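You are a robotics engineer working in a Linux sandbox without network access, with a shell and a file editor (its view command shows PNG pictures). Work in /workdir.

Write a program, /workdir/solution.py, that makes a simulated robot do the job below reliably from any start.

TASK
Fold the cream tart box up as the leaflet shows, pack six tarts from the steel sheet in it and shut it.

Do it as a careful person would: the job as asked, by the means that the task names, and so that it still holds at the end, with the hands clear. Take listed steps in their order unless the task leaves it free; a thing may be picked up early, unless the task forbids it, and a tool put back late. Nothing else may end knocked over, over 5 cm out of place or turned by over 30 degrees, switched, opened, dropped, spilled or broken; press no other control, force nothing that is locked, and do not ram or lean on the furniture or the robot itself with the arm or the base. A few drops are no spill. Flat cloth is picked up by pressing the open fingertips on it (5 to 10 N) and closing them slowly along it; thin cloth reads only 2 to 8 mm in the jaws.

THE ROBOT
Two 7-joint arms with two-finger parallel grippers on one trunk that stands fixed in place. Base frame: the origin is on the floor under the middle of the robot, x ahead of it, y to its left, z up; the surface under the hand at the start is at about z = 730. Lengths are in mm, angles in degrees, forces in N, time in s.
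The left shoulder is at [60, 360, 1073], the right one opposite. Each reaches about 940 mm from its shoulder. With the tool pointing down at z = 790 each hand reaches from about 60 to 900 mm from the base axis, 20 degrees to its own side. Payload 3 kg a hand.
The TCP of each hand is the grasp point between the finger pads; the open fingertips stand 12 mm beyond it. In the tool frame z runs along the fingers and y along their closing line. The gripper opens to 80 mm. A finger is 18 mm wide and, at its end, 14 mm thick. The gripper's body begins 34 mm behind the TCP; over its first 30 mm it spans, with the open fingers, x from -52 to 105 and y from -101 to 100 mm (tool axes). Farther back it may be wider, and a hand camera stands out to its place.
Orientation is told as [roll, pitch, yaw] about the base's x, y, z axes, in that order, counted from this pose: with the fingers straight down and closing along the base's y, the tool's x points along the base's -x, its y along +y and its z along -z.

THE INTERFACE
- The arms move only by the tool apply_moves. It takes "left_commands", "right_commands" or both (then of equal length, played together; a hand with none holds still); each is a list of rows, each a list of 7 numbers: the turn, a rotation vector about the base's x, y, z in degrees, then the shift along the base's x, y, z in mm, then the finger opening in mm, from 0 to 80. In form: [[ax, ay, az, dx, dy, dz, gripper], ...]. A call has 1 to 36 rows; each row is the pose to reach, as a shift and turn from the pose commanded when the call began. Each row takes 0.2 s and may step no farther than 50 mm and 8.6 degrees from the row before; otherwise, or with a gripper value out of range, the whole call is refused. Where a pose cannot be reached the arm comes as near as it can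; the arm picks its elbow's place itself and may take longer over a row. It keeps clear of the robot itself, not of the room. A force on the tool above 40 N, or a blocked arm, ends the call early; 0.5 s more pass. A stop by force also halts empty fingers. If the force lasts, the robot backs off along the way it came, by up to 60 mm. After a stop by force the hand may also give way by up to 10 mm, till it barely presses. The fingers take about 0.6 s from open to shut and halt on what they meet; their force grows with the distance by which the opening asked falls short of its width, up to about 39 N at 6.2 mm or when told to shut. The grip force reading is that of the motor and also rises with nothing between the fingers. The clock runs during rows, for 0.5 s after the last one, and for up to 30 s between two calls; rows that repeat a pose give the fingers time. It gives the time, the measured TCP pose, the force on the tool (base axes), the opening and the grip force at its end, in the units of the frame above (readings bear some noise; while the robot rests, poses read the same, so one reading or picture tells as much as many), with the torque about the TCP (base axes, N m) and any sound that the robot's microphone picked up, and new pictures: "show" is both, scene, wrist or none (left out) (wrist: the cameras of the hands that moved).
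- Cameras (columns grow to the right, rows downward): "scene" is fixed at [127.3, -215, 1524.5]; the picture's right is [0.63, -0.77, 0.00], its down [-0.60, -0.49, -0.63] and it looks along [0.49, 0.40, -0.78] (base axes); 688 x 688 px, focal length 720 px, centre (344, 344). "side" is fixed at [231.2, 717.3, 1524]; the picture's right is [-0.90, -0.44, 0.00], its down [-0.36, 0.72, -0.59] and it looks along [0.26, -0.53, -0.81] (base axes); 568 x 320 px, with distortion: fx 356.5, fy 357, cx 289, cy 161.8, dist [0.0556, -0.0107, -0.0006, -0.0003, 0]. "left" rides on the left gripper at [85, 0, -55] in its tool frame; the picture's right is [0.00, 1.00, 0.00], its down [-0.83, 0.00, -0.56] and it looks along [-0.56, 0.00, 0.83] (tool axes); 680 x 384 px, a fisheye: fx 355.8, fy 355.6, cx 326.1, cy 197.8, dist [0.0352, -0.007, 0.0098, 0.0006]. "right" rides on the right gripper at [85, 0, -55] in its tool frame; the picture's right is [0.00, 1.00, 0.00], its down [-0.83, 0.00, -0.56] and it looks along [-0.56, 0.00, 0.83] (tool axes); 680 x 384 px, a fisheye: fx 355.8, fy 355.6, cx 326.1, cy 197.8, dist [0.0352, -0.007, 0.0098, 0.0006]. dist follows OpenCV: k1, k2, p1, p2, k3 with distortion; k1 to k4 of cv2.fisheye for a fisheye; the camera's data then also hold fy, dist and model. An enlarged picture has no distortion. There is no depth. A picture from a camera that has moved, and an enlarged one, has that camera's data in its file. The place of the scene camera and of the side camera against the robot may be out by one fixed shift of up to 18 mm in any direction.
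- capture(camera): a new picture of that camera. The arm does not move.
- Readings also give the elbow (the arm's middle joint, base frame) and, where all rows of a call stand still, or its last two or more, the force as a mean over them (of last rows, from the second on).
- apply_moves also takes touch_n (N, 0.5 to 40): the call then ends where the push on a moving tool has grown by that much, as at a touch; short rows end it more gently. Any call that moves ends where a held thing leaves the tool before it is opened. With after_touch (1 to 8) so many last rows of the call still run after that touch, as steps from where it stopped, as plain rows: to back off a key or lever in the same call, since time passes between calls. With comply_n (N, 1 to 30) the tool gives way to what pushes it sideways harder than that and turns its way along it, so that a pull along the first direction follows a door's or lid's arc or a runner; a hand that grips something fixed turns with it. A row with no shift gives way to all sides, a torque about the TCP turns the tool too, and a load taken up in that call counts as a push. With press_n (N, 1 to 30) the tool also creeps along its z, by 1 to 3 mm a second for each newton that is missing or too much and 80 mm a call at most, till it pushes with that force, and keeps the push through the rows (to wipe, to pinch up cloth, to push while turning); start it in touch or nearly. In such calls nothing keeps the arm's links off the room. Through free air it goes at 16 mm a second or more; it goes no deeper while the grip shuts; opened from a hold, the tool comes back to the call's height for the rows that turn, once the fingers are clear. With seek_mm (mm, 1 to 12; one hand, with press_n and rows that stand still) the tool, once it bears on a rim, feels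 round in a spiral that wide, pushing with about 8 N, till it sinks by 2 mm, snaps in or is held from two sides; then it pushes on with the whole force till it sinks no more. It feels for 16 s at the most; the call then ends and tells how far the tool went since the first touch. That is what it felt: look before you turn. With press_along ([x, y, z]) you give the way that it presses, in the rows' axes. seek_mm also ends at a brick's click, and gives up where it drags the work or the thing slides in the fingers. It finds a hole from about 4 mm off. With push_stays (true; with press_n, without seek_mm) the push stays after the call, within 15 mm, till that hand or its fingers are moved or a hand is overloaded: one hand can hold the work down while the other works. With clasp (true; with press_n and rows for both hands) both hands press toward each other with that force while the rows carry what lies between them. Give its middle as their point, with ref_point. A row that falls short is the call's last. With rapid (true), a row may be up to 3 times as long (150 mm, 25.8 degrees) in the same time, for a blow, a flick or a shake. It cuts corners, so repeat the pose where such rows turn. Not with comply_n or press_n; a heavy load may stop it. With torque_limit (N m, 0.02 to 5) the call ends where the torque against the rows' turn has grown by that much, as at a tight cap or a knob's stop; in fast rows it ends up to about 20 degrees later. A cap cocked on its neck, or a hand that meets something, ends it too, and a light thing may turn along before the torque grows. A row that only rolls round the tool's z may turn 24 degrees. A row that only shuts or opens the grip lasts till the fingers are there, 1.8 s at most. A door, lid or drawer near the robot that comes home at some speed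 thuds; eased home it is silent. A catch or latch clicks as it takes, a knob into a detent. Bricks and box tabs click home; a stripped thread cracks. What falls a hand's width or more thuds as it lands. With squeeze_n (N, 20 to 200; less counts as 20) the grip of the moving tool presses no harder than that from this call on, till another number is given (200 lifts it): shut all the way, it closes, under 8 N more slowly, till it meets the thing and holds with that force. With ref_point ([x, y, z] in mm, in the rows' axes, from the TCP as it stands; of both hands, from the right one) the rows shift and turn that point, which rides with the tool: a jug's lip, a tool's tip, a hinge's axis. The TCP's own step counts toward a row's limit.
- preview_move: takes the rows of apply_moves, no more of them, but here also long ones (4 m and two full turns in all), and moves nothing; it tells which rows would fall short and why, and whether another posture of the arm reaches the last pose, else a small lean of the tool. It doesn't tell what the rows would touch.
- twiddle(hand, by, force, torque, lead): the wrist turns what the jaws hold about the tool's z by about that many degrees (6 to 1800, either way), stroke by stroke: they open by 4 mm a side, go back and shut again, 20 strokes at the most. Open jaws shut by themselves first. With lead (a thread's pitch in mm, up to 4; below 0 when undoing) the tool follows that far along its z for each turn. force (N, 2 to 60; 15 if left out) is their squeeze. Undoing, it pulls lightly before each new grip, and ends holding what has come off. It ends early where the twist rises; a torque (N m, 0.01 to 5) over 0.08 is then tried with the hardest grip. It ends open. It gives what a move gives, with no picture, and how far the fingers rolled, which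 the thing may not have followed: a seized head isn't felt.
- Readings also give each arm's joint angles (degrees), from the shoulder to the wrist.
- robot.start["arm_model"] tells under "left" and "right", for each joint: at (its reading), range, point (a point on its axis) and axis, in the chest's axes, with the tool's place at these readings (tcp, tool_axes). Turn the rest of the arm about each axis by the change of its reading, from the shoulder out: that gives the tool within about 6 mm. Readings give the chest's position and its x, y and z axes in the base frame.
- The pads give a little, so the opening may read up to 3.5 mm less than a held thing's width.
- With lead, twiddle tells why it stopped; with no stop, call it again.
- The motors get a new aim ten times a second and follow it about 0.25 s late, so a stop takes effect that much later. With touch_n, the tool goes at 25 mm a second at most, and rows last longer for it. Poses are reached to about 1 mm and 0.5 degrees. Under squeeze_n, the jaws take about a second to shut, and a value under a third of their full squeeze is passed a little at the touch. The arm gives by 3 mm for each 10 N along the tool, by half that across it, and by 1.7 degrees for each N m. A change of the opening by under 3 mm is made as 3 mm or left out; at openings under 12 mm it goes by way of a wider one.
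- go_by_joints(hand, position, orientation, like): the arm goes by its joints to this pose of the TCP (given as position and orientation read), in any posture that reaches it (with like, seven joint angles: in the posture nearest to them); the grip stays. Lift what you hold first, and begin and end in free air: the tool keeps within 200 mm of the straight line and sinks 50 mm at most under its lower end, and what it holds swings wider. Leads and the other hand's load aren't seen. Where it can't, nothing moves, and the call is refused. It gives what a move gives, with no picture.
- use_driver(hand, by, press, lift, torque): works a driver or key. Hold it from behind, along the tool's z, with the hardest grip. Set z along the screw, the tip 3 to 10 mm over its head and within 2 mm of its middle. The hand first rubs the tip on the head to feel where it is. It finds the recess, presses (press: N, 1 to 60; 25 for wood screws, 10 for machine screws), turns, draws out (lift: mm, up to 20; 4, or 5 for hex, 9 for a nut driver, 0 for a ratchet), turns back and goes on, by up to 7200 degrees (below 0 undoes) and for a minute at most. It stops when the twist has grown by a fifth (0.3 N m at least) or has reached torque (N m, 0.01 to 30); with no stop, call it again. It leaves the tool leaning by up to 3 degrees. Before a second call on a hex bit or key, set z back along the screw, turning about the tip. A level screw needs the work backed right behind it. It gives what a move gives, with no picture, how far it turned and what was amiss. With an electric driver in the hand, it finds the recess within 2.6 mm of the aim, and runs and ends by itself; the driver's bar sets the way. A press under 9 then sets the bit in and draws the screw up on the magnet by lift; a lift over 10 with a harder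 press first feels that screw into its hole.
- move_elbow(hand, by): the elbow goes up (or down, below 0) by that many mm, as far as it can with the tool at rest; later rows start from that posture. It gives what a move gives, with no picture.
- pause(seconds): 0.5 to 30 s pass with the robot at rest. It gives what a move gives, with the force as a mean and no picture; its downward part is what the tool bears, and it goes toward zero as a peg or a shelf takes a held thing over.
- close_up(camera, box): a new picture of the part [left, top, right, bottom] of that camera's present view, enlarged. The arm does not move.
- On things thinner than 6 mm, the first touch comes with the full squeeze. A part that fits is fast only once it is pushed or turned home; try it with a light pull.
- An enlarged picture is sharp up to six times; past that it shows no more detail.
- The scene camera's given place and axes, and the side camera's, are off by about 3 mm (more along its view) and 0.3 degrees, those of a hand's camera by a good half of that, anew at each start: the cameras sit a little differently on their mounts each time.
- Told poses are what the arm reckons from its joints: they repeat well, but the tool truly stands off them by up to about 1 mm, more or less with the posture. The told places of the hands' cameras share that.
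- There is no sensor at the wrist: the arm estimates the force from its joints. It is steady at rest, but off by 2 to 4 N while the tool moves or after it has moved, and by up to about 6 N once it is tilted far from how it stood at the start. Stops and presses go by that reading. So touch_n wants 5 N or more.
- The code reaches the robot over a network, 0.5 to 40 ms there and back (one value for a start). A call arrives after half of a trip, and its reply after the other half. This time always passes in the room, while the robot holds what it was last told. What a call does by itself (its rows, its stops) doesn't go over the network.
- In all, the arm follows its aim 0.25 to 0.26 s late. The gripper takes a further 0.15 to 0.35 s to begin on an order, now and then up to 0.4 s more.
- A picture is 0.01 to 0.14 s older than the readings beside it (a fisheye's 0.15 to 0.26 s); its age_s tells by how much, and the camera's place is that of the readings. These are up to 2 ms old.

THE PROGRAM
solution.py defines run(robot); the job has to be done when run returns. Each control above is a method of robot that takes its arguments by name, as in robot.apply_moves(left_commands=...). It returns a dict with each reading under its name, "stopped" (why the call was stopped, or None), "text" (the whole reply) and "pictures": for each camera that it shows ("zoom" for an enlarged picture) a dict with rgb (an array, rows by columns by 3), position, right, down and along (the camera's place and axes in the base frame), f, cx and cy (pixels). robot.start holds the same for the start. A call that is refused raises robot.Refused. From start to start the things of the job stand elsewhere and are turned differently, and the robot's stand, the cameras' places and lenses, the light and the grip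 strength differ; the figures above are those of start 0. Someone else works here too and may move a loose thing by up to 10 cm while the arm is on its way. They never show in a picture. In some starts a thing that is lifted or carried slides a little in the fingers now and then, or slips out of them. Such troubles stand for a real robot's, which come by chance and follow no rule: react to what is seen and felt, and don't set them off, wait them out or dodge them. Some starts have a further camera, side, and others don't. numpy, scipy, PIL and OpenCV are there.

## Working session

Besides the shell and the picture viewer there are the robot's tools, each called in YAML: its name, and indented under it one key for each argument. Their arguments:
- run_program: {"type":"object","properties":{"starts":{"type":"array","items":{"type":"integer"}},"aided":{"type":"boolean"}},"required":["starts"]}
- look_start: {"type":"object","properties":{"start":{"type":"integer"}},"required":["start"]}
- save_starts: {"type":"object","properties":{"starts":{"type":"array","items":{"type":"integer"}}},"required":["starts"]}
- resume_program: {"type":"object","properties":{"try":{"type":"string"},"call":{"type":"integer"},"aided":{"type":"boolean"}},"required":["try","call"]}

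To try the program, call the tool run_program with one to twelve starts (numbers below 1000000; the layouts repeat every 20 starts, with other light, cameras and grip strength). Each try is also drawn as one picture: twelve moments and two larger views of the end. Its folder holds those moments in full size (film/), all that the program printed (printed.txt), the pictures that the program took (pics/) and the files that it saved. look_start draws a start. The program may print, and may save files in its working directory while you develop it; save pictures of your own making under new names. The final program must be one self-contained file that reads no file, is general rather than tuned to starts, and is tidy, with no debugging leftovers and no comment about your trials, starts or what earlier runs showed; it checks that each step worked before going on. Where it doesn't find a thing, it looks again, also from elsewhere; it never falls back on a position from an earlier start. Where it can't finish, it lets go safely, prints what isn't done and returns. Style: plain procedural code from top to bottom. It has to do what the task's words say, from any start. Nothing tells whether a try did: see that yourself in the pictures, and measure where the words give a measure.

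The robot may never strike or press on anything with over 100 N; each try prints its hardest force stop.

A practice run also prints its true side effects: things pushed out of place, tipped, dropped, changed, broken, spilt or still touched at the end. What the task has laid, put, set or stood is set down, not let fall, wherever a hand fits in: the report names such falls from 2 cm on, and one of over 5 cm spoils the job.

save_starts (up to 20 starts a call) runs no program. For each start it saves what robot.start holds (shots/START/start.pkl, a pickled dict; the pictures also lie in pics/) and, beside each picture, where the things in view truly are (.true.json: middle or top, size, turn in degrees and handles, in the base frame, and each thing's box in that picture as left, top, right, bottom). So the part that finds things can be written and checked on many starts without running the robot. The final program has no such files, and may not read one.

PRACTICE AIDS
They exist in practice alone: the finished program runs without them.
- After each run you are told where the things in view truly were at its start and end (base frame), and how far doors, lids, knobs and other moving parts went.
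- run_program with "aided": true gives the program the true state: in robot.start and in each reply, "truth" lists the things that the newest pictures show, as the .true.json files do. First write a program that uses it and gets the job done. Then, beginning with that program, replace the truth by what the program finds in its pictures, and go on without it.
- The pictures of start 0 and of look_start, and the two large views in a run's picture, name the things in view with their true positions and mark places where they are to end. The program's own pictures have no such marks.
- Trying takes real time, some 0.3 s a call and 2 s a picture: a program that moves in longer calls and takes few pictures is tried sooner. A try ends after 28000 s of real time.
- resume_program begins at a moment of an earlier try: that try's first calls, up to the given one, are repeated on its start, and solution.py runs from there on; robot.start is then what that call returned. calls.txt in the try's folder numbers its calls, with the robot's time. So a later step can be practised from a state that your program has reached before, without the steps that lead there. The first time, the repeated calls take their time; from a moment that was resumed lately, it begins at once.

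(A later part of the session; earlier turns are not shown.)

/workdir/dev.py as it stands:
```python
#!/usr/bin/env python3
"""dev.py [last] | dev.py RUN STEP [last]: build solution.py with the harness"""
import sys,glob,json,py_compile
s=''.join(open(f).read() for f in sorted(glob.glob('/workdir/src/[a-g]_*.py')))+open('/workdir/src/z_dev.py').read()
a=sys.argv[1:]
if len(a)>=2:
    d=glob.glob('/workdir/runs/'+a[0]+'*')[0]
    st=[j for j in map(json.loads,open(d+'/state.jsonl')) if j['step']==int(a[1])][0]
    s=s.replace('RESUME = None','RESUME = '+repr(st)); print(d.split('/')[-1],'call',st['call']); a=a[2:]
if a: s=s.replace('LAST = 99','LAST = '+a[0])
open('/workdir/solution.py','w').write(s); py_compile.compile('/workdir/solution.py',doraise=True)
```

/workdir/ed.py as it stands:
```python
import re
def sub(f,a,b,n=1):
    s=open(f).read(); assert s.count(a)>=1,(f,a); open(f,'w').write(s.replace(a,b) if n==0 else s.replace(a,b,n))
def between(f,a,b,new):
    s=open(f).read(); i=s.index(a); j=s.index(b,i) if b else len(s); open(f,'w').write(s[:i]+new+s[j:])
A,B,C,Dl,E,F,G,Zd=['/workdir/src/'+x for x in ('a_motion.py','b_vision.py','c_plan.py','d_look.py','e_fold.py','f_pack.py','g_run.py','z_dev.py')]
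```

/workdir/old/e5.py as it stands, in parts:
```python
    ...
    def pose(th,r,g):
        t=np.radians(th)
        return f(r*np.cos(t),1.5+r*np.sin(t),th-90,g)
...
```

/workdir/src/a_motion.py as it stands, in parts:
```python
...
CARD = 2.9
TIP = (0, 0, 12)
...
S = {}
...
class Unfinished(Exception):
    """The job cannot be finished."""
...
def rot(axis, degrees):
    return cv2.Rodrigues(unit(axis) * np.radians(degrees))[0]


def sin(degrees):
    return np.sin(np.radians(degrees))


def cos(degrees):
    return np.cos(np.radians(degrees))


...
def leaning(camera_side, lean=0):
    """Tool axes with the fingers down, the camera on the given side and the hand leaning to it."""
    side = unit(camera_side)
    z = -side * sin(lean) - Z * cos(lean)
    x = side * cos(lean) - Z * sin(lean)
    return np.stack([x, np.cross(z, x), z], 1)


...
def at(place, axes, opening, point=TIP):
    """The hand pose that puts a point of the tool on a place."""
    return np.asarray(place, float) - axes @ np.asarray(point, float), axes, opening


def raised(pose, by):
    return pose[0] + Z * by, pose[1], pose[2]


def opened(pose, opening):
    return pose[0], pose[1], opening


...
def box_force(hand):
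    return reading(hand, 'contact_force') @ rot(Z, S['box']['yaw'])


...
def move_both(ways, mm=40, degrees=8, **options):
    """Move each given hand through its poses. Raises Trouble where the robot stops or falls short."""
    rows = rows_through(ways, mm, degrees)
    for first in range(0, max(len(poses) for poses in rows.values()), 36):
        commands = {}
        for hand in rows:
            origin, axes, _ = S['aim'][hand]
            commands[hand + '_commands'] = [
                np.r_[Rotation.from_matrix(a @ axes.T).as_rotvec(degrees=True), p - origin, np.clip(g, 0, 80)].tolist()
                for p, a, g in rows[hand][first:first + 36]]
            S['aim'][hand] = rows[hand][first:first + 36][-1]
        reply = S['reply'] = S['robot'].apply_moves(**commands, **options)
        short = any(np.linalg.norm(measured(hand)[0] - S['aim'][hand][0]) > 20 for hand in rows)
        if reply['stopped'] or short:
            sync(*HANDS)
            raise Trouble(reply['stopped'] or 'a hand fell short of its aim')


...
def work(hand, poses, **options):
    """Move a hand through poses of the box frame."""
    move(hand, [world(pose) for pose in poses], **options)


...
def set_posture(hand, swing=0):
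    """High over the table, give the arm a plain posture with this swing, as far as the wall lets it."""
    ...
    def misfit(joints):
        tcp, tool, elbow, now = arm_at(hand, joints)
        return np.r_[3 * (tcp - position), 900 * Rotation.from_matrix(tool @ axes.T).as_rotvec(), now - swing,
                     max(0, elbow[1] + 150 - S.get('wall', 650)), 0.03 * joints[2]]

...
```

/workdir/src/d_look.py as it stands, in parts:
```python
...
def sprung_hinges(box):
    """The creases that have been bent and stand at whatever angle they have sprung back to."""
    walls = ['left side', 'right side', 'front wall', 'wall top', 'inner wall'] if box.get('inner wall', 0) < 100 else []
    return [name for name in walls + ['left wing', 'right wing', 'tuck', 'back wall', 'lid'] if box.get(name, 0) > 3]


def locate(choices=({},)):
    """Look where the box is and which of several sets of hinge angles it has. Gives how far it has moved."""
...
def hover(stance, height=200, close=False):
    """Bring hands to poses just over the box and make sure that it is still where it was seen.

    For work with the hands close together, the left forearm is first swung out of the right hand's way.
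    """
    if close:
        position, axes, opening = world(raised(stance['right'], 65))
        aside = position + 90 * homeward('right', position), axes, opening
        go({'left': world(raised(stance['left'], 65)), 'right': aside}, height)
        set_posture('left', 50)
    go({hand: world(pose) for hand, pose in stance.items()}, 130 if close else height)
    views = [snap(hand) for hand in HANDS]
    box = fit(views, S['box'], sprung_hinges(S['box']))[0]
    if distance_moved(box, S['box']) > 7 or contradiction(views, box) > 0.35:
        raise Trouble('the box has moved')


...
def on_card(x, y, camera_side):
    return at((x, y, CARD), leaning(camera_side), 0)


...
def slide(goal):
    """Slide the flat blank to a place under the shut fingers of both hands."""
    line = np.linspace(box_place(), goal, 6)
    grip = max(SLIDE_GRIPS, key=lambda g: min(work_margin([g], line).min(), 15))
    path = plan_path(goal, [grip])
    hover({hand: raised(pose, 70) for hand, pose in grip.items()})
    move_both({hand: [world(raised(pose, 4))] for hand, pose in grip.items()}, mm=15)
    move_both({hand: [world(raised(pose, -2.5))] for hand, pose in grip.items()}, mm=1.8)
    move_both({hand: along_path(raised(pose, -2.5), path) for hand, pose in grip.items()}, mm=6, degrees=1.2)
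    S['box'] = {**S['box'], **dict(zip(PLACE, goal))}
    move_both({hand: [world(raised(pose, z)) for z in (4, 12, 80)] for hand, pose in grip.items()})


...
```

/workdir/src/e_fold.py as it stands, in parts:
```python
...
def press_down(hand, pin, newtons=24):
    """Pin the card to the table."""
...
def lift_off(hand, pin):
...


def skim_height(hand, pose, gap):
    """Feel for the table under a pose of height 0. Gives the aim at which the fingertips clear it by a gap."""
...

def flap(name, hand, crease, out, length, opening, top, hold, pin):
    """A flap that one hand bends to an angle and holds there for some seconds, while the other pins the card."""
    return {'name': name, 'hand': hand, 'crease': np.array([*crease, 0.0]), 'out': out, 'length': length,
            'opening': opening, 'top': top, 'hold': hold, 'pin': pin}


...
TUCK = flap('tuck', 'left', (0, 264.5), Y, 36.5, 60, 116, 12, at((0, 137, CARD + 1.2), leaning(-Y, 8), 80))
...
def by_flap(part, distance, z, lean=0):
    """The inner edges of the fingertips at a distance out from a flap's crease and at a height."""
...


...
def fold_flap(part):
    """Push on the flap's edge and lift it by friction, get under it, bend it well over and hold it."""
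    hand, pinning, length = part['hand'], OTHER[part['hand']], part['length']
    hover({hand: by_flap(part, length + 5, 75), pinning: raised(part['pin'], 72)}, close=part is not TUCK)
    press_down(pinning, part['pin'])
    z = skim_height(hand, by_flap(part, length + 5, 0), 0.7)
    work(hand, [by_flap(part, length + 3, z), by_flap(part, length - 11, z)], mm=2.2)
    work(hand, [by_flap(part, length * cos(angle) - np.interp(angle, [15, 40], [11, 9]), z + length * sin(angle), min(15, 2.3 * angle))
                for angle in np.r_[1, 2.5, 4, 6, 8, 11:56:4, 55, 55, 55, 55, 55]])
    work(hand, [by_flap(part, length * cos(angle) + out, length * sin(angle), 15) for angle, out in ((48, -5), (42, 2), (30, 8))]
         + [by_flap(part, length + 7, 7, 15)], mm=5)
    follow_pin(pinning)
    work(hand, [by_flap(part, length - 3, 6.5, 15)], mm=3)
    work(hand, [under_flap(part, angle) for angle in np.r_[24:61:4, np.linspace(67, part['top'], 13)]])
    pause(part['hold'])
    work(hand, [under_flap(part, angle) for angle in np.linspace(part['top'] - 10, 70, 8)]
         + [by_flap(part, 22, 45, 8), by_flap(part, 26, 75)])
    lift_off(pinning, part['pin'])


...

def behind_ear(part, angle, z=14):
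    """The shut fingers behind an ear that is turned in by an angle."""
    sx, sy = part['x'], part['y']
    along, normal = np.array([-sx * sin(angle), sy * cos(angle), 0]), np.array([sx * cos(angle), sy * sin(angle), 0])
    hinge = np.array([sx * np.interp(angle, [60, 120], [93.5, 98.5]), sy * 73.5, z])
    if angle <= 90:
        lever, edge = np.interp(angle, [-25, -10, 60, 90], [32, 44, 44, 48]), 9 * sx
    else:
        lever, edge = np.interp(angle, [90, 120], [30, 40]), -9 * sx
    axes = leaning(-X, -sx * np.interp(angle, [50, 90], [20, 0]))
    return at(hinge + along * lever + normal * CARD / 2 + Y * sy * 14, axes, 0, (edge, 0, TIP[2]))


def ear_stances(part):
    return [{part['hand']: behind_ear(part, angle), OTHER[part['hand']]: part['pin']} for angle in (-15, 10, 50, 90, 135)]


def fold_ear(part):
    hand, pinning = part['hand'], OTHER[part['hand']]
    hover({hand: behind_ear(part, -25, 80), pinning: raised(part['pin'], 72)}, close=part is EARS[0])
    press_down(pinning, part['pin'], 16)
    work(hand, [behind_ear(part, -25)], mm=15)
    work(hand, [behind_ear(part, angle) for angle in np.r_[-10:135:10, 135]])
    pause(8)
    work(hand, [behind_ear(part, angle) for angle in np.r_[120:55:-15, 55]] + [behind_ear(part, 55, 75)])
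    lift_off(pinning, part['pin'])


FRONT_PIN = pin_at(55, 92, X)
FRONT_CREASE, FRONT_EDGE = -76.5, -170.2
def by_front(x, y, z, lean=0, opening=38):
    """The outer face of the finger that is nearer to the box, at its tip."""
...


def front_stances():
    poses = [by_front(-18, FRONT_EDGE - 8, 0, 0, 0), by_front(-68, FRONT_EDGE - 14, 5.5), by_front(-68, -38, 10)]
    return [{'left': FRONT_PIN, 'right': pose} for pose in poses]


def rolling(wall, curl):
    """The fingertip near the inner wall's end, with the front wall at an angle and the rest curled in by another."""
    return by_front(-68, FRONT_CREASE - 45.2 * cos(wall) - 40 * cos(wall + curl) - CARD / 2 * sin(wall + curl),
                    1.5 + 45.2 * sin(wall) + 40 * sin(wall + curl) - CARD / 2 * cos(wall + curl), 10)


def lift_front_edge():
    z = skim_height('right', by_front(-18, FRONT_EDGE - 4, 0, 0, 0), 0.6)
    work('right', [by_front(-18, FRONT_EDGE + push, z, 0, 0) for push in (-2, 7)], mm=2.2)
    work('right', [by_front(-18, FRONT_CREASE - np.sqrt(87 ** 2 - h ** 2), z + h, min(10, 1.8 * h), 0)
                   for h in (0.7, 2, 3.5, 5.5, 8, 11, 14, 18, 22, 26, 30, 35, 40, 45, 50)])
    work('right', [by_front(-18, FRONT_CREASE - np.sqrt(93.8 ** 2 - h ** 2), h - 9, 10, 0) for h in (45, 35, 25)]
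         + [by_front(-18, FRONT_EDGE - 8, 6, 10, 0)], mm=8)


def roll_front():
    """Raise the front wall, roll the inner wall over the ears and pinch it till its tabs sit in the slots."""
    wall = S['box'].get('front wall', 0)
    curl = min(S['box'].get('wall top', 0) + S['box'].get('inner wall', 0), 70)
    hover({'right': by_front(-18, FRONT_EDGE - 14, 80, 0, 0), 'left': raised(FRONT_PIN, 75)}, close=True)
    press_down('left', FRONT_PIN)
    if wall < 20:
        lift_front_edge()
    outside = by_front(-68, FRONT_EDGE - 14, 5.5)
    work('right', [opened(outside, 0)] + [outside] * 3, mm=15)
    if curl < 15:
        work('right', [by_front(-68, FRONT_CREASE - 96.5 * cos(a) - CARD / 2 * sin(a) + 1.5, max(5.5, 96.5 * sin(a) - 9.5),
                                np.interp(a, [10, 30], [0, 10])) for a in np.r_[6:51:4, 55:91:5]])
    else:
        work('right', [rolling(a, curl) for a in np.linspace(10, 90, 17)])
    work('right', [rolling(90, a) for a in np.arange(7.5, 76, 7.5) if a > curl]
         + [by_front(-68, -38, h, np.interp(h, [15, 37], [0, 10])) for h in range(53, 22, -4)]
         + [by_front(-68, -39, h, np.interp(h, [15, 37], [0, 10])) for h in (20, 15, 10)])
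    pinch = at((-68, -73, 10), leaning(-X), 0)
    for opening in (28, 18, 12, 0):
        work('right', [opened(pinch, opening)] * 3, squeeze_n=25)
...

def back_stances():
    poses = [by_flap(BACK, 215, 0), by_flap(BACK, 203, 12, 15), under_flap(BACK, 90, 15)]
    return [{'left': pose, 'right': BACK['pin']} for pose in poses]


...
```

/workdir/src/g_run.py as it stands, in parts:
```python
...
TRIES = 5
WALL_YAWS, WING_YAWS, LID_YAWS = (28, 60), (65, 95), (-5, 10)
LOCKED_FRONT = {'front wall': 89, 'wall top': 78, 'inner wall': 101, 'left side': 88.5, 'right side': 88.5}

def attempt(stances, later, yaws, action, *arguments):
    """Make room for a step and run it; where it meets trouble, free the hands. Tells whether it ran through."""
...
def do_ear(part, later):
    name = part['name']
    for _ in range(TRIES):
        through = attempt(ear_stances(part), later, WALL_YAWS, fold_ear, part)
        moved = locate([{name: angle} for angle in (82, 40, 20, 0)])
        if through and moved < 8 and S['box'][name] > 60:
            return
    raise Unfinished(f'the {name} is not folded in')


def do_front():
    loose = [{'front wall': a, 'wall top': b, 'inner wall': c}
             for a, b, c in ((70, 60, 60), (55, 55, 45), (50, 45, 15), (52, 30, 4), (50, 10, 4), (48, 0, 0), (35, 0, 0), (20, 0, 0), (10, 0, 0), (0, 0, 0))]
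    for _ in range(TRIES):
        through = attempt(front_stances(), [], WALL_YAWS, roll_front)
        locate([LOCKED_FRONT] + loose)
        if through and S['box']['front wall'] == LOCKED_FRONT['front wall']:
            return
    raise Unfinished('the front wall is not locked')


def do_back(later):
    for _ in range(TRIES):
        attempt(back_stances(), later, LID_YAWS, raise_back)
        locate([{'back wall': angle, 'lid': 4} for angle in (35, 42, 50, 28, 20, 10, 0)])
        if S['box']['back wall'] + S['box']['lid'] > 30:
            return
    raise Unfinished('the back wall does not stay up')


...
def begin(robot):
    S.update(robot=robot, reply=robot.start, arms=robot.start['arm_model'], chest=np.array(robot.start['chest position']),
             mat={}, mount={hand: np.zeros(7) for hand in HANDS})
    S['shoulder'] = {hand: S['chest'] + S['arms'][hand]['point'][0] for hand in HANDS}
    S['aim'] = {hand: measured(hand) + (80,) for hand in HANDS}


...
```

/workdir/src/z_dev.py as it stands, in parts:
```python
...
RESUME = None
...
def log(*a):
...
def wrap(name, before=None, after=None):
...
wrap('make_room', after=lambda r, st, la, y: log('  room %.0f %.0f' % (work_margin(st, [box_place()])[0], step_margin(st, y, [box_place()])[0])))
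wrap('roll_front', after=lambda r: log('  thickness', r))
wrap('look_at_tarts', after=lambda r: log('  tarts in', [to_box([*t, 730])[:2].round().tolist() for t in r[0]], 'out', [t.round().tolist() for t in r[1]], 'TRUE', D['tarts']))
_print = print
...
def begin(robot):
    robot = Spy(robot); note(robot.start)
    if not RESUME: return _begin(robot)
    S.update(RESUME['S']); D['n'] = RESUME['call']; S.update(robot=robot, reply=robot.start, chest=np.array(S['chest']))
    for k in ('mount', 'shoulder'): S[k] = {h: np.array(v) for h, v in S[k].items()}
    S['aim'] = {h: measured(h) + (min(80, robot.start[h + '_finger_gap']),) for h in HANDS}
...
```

```bash
cd /workdir; cp -r src src_ctx9; python3 - <<'EOF'
from ed import *
# sounds
sub(A, """        short = any(""", """        S['clicks'] += sum(line.count('click') for line in reply['text'].splitlines() if line.startswith('heard'))
        short = any(""")
sub(G, "mat={}, mount=", "clicks=0, mat={}, mount=")
sub(Zd, "S.update(RESUME['S']);", "S['clicks'] = 0; S.update(RESUME['S']);")
sub(A, "elbow[1] + 150 - S.get('wall', 650)", "elbow[1] + 175 - S.get('wall', 650)")
sub(Dl, "set_posture('left', 50)", "set_posture('left', 44)")
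sub(Dl, "return at((x, y, CARD), leaning(camera_side), 0)", "return at((x, y, CARD), leaning(camera_side), 14)")
sub(Dl, "under the shut fingers of both hands", "under the fingertips of both hands")
sub(E, "def flap(name,", '''def push_edge(hand, pose, out):
    """From a pose at an edge, push on it with about 14 N. Gives how far the aim then lies beyond the edge."""
    idle = box_force(hand) @ out
    for depth in (5, 7, 9, 11, 13):
        work(hand, [(pose[0] - out * depth, *pose[1:])], mm=2.2)
        if box_force(hand) @ out - idle > 12:
            break
    return depth


def flap(name,''')
sub(E, "close=part is not TUCK", "close=pinning == 'left'")
sub(E, """    work(hand, [by_flap(part, length + 3, z), by_flap(part, length - 11, z)], mm=2.2)
    work(hand, [by_flap(part, length * cos(angle) - np.interp(angle, [15, 40], [11, 9]), z + length * sin(angle), min(15, 2.3 * angle))
""", """    depth = push_edge(hand, by_flap(part, length, z), part['out'])
    work(hand, [by_flap(part, length * cos(angle) - depth, z + length * sin(angle), min(15, 2.3 * angle))
""")
between(E, "def behind_ear(", "def ear_stances", '''# An ear's angle, and how far in from the side and out from the ear's crease the fingertips then are.
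EAR_WAY = np.array([(-25, -25, 45), (-10, -20.4, 59), (6, -5, 59.4), (25, 9, 55), (48, 22, 46), (62, 27, 39), (74, 31.5, 32.7),
                    (86, 33.5, 26), (105, 32.5, 17.8), (120, 29, 11.5), (135, 23.5, 6.1), (143, 20.5, 3.7)]).T


def behind_ear(part, angle, z=14):
    """The nearly shut fingers behind an ear that is turned in by an angle."""
    inward, outward = (np.interp(angle, EAR_WAY[0], way) for way in EAR_WAY[1:])
    axes = leaning(-X, -part['x'] * np.interp(angle, [50, 90], [20, 0]))
    return at((part['x'] * (91.5 - inward), part['y'] * (73.5 + outward), z), axes, 4)


''')
sub(E, "for angle in (-15, 10, 50, 90, 135)]", "for angle in (-15, 10, 50, 90, 143)]")
sub(E, "np.r_[-10:135:10, 135]", "np.r_[-10:143:10, 143]")
sub(E, "np.r_[120:55:-15, 55]] + [behind_ear(part, 55, 75)]", "np.r_[130:62:-15, 62]] + [behind_ear(part, 62, 75)]")
between(E, "def front_stances", "def back_stances", '''def front_stances():
    poses = [by_front(-18, FRONT_EDGE - 8, 0, 0, 14), by_front(-68, FRONT_EDGE - 14, 5.5), by_front(-68, -38, 10)]
    return [{'left': FRONT_PIN, 'right': pose} for pose in poses]


def lift_front_edge():
    z = skim_height('right', by_front(-18, FRONT_EDGE - 4, 0, 0, 14), 0.6)
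    radius = FRONT_CREASE - FRONT_EDGE - push_edge('right', by_front(-18, FRONT_EDGE, z, 0, 14), -Y)
    work('right', [by_front(-18, FRONT_CREASE - np.sqrt(radius ** 2 - h ** 2), z + h, min(10, 1.8 * h), 14)
                   for h in (0.7, 2, 3.5, 5.5, 8, 11, 14, 18, 22, 26, 30, 35, 40, 45, 50)])
    work('right', [by_front(-18, FRONT_CREASE - np.sqrt(93.8 ** 2 - h ** 2), h - 9, 10, 14) for h in (45, 35, 25)]
         + [by_front(-18, FRONT_EDGE - 8, 6, 10, 14)], mm=8)


def rolling(wall, curl):
    """The fingertip near the inner wall's end, with the front wall at an angle and the rest curled in by another."""
    return by_front(-68, FRONT_CREASE - 45.2 * cos(wall) - 40 * cos(wall + curl) - CARD / 2 * sin(wall + curl),
                    1.5 + 45.2 * sin(wall) + 40 * sin(wall + curl) - CARD / 2 * cos(wall + curl), 10)


def propping(wall):
    """The rear finger behind the front wall at an angle, with the other finger over the curled inner wall."""
    place = (-68, FRONT_CREASE - 38 * cos(wall) - CARD / 2 * sin(wall), 1.5 + 38 * sin(wall))
    return at(place, rot(X, 10 + 0.7 * (90 - wall)) @ leaning(-X), 38, (0, -19, TIP[2]))


def rolling_way(curl):
    """Poses that raise the front wall and turn the inner wall down, from as far as it is curled already."""
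    down = [(h, np.interp(h, [15, 37], [0, 10])) for h in (53, 49, 45, 41, 37, 33, 29, 25, 20, 15, 10)]
    if curl > 90:
        return ([raised(propping(42), 45)] + [propping(a) for a in range(42, 91, 6)]
                + [by_front(-68, np.interp(h, [25, 45], [-36, -28]), h, lean) for h, lean in down[2:]])
    outside = by_front(-68, FRONT_EDGE - 14, 5.5)
    if curl < 15:
        up = [by_front(-68, FRONT_CREASE - 96.5 * cos(a) - CARD / 2 * sin(a) + 1.5, max(5.5, 96.5 * sin(a) - 9.5),
                       np.interp(a, [10, 30], [0, 10])) for a in np.r_[6:51:4, 55:91:5]]
    else:
        up = [rolling(a, min(curl, 70)) for a in np.linspace(10, 90, 17)]
    return ([opened(outside, 14), outside, outside] + up + [rolling(90, a) for a in np.arange(7.5, 76, 7.5) if a > curl]
            + [by_front(-68, -38.5, h, lean) for h, lean in down])


def pinching(y, z, opening):
    return at((-68, y, z), leaning(-X), opening)


def roll_front():
    """Raise the front wall, roll the inner wall over the ears, pinch it shut and stroke its tabs down into the slots."""
    box = S['box']
    hover({'right': by_front(-18, FRONT_EDGE - 14, 80, 0, 14), 'left': raised(FRONT_PIN, 75)}, close=True)
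    press_down('left', FRONT_PIN)
    if box.get('front wall', 0) < 20:
        lift_front_edge()
    work('right', rolling_way(box.get('wall top', 0) + box.get('inner wall', 0)), mm=15)
    work('right', [pinching(-73, 10, opening) for opening in (28, 28, 18, 18, 18)], squeeze_n=25)
    work('right', [pinching(-74, z, 0) for z in (11, 12, 13, 14, 15)], squeeze_n=200)
    work('right', [pinching(-77, 17, 0), pinching(-74, 15, 0)], mm=1.5)
    work('right', [pinching(-74, 15, 7.5)] * 3)
    work('right', [pinching(-74, 3.5, 7.5)], mm=1.5)
    work('right', [pinching(-74, 6, 30)] * 4 + [pinching(-74, 80, 30)], mm=15)
    lift_off('left', FRONT_PIN)


def on_rim(z):
    return at((0, -70, z), leaning(-Y), 80)


def press_front():
    """Press the rolled wall down over both its tabs."""
    hover({'right': on_rim(80)})
    work('right', [on_rim(53)], mm=15)
    work('right', [on_rim(39)] * 3, mm=1.5)
    work('right', [on_rim(53)], mm=4)
    work('right', [on_rim(90)], mm=20)


''')
between(G, "def do_front", "def do_back", '''def do_front():
    loose = [{'front wall': a, 'wall top': b, 'inner wall': c}
             for a, b, c in ((70, 60, 60), (51, 52, 63), (55, 55, 45), (50, 45, 15), (52, 30, 4), (50, 10, 4), (48, 0, 0),
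                             (35, 0, 0), (20, 0, 0), (10, 0, 0), (0, 0, 0))]
    S['clicks'] = 0
    for _ in range(TRIES):
        if not (S['clicks'] and front_is_up()):
            attempt(front_stances(), [], WALL_YAWS, roll_front)
            locate([LOCKED_FRONT] + loose)
        if front_is_up():
            through = attempt([{'right': on_rim(45)}], [], (-90, 120), press_front)
            locate([LOCKED_FRONT] + loose)
            if through and S['clicks'] and front_is_up():
                return
    raise Unfinished('the front wall is not locked')


''')
sub(G, "def do_front():", '''def front_is_up():
    return S['box'].get('front wall') == LOCKED_FRONT['front wall']


def do_front():''')
sub(G, "'wall top': 78, 'inner wall': 101, 'left side': 88.5, 'right side': 88.5", "'wall top': 84, 'inner wall': 95, 'left side': 89, 'right side': 89")
sub(G, "moved < 8", "moved < 12")
sub(Dl, "if box.get('inner wall', 0) < 100 else []", "if box.get('inner wall', 0) < 90 else []")
sub(Zd, "wrap('roll_front', after=lambda r: log('  thickness', r))\n", "wrap('push_edge', after=lambda r, h, p, o: log('  pushed', r, box_force(h).round()))\n")
EOF
./dev.py 11; grep -n "LOCKED_FRONT\|89" src/g_run.py | head
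```

```text
7:LOCKED_FRONT = {'front wall': 89, 'wall top': 84, 'inner wall': 95, 'left side': 89, 'right side': 89}
43:    return S['box'].get('front wall') == LOCKED_FRONT['front wall']
54:            locate([LOCKED_FRONT] + loose)
57:            locate([LOCKED_FRONT] + loose)
```

run_program:
  starts: [26,33,21]
  aided: true

```text
start 26: the program ran to its end; ended at 384 s after 178 calls; force stops 1, the hardest at 40 N; side effects: tart box inner is still touched; picture: runs/087_start26/film.png
truly, at the start (base frame, mm): cream tart box middle [495.0, 252.0, 731.0], turned 2.0 degrees; tart middle [569.0, -103.0, 744.0], turned -48.0 degrees; cream tart box inside top [495.0, 253.0, 733.0], turned 2.0 degrees; tart middle [506.0, -19.0, 744.0], turned 27.0 degrees; tart middle [579.0, -29.0, 744.0], turned -23.0 degrees; tart middle [651.0, -39.0, 744.0], turned -73.0 degrees; tart middle [496.0, -93.0, 744.0], turned 2.0 degrees; tart middle [641.0, -113.0, 744.0], turned -98.0 degrees; steel sheet middle [574.0, -66.0, 734.0], turned 82.0 degrees; cream tart box right side middle [609.0, 256.0, 731.0], turned to 0.0 degrees (shut 90.0, open 0.0); cream tart box front wall middle [498.0, 152.0, 731.0], turned to -0.0 degrees (shut 90.0, open 0.0); cream tart box back wall middle [491.0, 351.0, 731.0], turned to -0.0 degrees (shut 90.0, open 0.0); cream tart box right front ear middle [612.0, 154.0, 731.0], turned to -0.0 degrees (shut 90.0, open 0.0); cream tart box wall top middle [499.0, 126.0, 731.0], turned to -0.0 degrees (shut 90.0, open 0.0); cream tart box right back ear middle [605.0, 354.0, 731.0], turned to 0.0 degrees (shut 90.0, open 0.0); cream tart box inner wall middle [500.0, 101.0, 731.0], turned to 0.0 degrees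 (shut 90.0, open 0.0)
truly, at the end (base frame, mm): cream tart box middle [118.0, 203.0, 154.0], turned 178.0 degrees; tart middle [569.0, -103.0, 744.0], turned -48.0 degrees; cream tart box inside top [118.0, 204.0, 152.0], turned 178.0 degrees; tart middle [506.0, -19.0, 744.0], turned 27.0 degrees; tart middle [579.0, -29.0, 744.0], turned -23.0 degrees; tart middle [651.0, -39.0, 744.0], turned -73.0 degrees; tart middle [496.0, -93.0, 744.0], turned 2.0 degrees; tart middle [641.0, -113.0, 744.0], turned -98.0 degrees; steel sheet middle [574.0, -66.0, 734.0], turned 82.0 degrees
truly, parts that move: cream tart box right side turns from 90 (shut) to 0 (open) degrees: 0 at the start, 0 to 140.5 on the way, 90 at the end; cream tart box front wall turns from 90 (shut) to 0 (open) degrees: -0 at the start, -0 to 91 on the way, 88.2 at the end; cream tart box back wall turns from 90 (shut) to 0 (open) degrees: -0 at the start, -0.1 to 1.1 on the way, 1.1 at the end; cream tart box right front ear turns from 90 (shut) to 0 (open) degrees: -0 at the start, -12.7 to 153.9 on the way, 91.3 at the end; cream tart box wall top turns from 90 (shut) to 0 (open) degrees: -0 at the start, -0 to 97.7 on the way, 96.2 at the end; cream tart box right back ear turns from 90 (shut) to 0 (open) degrees: 0 at the start, -12.7 to 153.4 on the way, 90.8 at the end; cream tart box inner wall turns from 90 (shut) to 0 (open) degrees: 0 at the start, 0 to 61.9 on the way, 51.3 at the end; cream tart box lid turns from 90 (shut) to 0 (open) degrees: 0 at the start, 0 to 0.1 on the way, 0 at the end
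Trouble: stopped in row 3 (left hand): the force on the tool passed its limit at 40 N (the readings are from after the stop); the commanded pose is now the measured one
Not done: the box cannot be made out

start 33: the program ran to its end; ended at 649 s after 315 calls; force stops 0; side effects: none; picture: runs/087_start33/film.png
truly, at the start (base frame, mm): cream tart box middle [538.0, 154.0, 731.0], turned 34.0 degrees; tart middle [364.0, -165.0, 744.0], turned 94.0 degrees; cream tart box inside top [537.0, 155.0, 733.0], turned 34.0 degrees; tart middle [432.0, -192.0, 744.0], turned 144.0 degrees; tart middle [391.0, -96.0, 744.0], turned 69.0 degrees; tart middle [500.0, -218.0, 744.0], turned -166.0 degrees; tart middle [527.0, -149.0, 744.0], turned 169.0 degrees; tart middle [459.0, -123.0, 744.0], turned 119.0 degrees; cream tart box right side middle [632.0, 218.0, 731.0], turned to 0.0 degrees (shut 90.0, open 0.0); basket middle [455.0, -425.0, 748.0], turned -90.0 degrees; cream tart box right back ear middle [576.0, 299.0, 731.0], turned to 0.0 degrees (shut 90.0, open 0.0); cream tart box right front ear middle [690.0, 134.0, 731.0], turned to -0.0 degrees (shut 90.0, open 0.0); steel sheet middle [446.0, -157.0, 734.0], turned -111.0 degrees; cream tart box back wall middle [482.0, 236.0, 731.0], turned to -0.0 degrees (shut 90.0, open 0.0); cream tart box front wall middle [594.0, 72.0, 731.0], turned to -0.0 degrees (shut 90.0, open 0.0); cream tart box wall top middle [609.0, 50.0, 731.0], turned to -0.0 degrees (shut 90.0, open 0.0)
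truly, at the end (base frame, mm): cream tart box middle [537.0, 194.0, 732.0], turned 66.0 degrees; tart middle [364.0, -165.0, 744.0], turned 94.0 degrees; cream tart box inside top [535.0, 195.0, 733.0], turned 66.0 degrees; tart middle [432.0, -192.0, 744.0], turned 144.0 degrees; tart middle [391.0, -96.0, 744.0], turned 69.0 degrees; tart middle [500.0, -218.0, 744.0], turned -166.0 degrees; tart middle [527.0, -149.0, 744.0], turned 169.0 degrees; tart middle [459.0, -123.0, 744.0], turned 119.0 degrees; cream tart box left back ear middle [443.0, 163.0, 754.0], turned to 89.8 degrees (shut 90.0, open 0.0); cream tart box left side middle [500.0, 110.0, 754.0], turned to 89.0 degrees (shut 90.0, open 0.0); cream tart box right back ear middle [497.0, 285.0, 754.0], turned to 89.6 degrees (shut 90.0, open 0.0); cream tart box right lid wing middle [400.0, 369.0, 732.0], turned to 1.2 degrees (shut 90.0, open 0.0); cream tart box wall top middle [604.0, 164.0, 777.0], turned to 86.2 degrees (shut 90.0, open 0.0); cream tart box left front ear middle [578.0, 107.0, 755.0], turned to 89.6 degrees (shut 90.0, open 0.0); cream tart box right side middle [574.0, 278.0, 754.0], turned to 89.2 degrees (shut 90.0, open 0.0); cream tart box lid middle [360.0, 273.0, 731.0], turned to 0.0 degrees (shut 90.0, open 0.0)
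truly, parts that move: cream tart box right side turns from 90 (shut) to 0 (open) degrees: 0 at the start, 0 to 143 on the way, 89.2 at the end; cream tart box right back ear turns from 90 (shut) to 0 (open) degrees: 0 at the start, -19.7 to 151.4 on the way, 89.6 at the end; cream tart box right front ear turns from 90 (shut) to 0 (open) degrees: -0 at the start, -19.7 to 134 on the way, 89.6 at the end; cream tart box back wall turns from 90 (shut) to 0 (open) degrees: -0 at the start, -0.1 to 0.6 on the way, -0 at the end; cream tart box front wall turns from 90 (shut) to 0 (open) degrees: -0 at the start, -0 to 91.4 on the way, 89.4 at the end; cream tart box wall top turns from 90 (shut) to 0 (open) degrees: -0 at the start, -0 to 97.7 on the way, 86.2 at the end; cream tart box right lid wing turns from 90 (shut) to 0 (open) degrees: 0 at the start, 0 to 1.7 on the way, 1.2 at the end; cream tart box lid flap turns from 90 (shut) to 0 (open) degrees: 0 at the start, 0 to 0.3 on the way, 0.3 at the end
Trouble: stopped in row 3 (left hand): the arm was blocked (forearm on something outside); the commanded pose is now the measured one
Trouble: stopped in row 4 (left hand): the arm was blocked (forearm on something outside); the commanded pose is now the measured one
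Trouble: stopped in row 9 (left hand): the arm was blocked; the commanded pose is now the measured one
Trouble: stopped in row 4 (left hand): the arm was blocked (forearm on something outside); the commanded pose is now the measured one
Trouble: stopped in row 9 (left hand): the arm was blocked (forearm on something outside); the commanded pose is now the measured one
Not done: the left wing does not stay up

start 21: the program ran to its end; ended at 683 s after 330 calls; force stops 0; side effects: none; picture: runs/087_start21/film.png
truly, at the start (base frame, mm): cream tart box middle [488.0, 308.0, 731.0], turned 43.0 degrees; tart middle [587.0, 66.0, 744.0], turned -149.0 degrees; cream tart box inside top [487.0, 309.0, 733.0], turned 43.0 degrees; tart middle [451.0, 14.0, 744.0], turned 111.0 degrees; tart middle [477.0, -55.0, 744.0], turned 136.0 degrees; tart middle [545.0, -29.0, 744.0], turned -174.0 degrees; tart middle [519.0, 40.0, 744.0], turned 161.0 degrees; tart middle [613.0, -4.0, 744.0], turned -124.0 degrees; basket middle [505.0, -275.0, 748.0], turned -90.0 degrees; cream tart box right side middle [572.0, 385.0, 731.0], turned to 0.0 degrees (shut 90.0, open 0.0); cream tart box right back ear middle [505.0, 458.0, 731.0], turned to 0.0 degrees (shut 90.0, open 0.0); cream tart box back wall middle [421.0, 381.0, 731.0], turned to -0.0 degrees (shut 90.0, open 0.0); leaflet middle [765.0, 373.0, 863.0], turned -91.0 degrees; cream tart box right front ear middle [641.0, 310.0, 731.0], turned to -0.0 degrees (shut 90.0, open 0.0); cream tart box front wall middle [555.0, 235.0, 731.0], turned to -0.0 degrees (shut 90.0, open 0.0); cream tart box wall top middle [573.0, 216.0, 731.0], turned to -0.0 degrees (shut 90.0, open 0.0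)
truly, at the end (base frame, mm): cream tart box middle [569.0, 404.0, 732.0], turned 89.0 degrees; tart middle [587.0, 66.0, 744.0], turned -149.0 degrees; cream tart box inside top [568.0, 404.0, 733.0], turned 89.0 degrees; tart middle [451.0, 14.0, 744.0], turned 111.0 degrees; tart middle [477.0, -55.0, 744.0], turned 136.0 degrees; tart middle [545.0, -29.0, 744.0], turned -174.0 degrees; tart middle [519.0, 40.0, 744.0], turned 161.0 degrees; tart middle [613.0, -4.0, 744.0], turned -124.0 degrees; cream tart box right back ear middle [497.0, 472.0, 754.0], turned to 89.3 degrees (shut 90.0, open 0.0); cream tart box right lid wing middle [375.0, 495.0, 749.0], turned to 92.2 degrees (shut 90.0, open 0.0); cream tart box right side middle [571.0, 495.0, 754.0], turned to 89.5 degrees (shut 90.0, open 0.0); cream tart box back wall middle [470.0, 406.0, 732.0], turned to -0.0 degrees (shut 90.0, open 0.0); cream tart box left back ear middle [494.0, 339.0, 754.0], turned to 88.1 degrees (shut 90.0, open 0.0); cream tart box left side middle [567.0, 312.0, 754.0], turned to 88.8 degrees (shut 90.0, open 0.0); cream tart box lid middle [376.0, 408.0, 731.0], turned to 0.0 degrees (shut 90.0, open 0.0); cream tart box left lid wing middle [371.0, 322.0, 749.0], turned to 91.7 degrees (shut 90.0, open 0.0)
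truly, parts that move: cream tart box right side turns from 90 (shut) to 0 (open) degrees: 0 at the start, 0 to 142.7 on the way, 89.5 at the end; cream tart box right back ear turns from 90 (shut) to 0 (open) degrees: 0 at the start, -18.8 to 151 on the way, 89.3 at the end; cream tart box back wall turns from 90 (shut) to 0 (open) degrees: -0 at the start, -0.5 to 0.6 on the way, -0 at the end; cream tart box right front ear turns from 90 (shut) to 0 (open) degrees: -0 at the start, -18.8 to 159.4 on the way, 89.6 at the end; cream tart box front wall turns from 90 (shut) to 0 (open) degrees: -0 at the start, -0 to 91.3 on the way, 89.4 at the end; cream tart box wall top turns from 90 (shut) to 0 (open) degrees: -0 at the start, -0 to 97.9 on the way, 82 at the end; cream tart box right lid wing turns from 90 (shut) to 0 (open) degrees: 0 at the start, 0 to 154.3 on the way, 92.2 at the end; cream tart box lid turns from 90 (shut) to 0 (open) degrees: -0 at the start, -0 to 0.1 on the way, 0 at the end
Trouble: the box has moved
Trouble: the box has moved
Trouble: the box has moved
Trouble: the box has moved
Trouble: the box has moved
Trouble: the box has moved
Trouble: the box has moved
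Trouble: the box has moved
Not done: the back wall does not stay up
```

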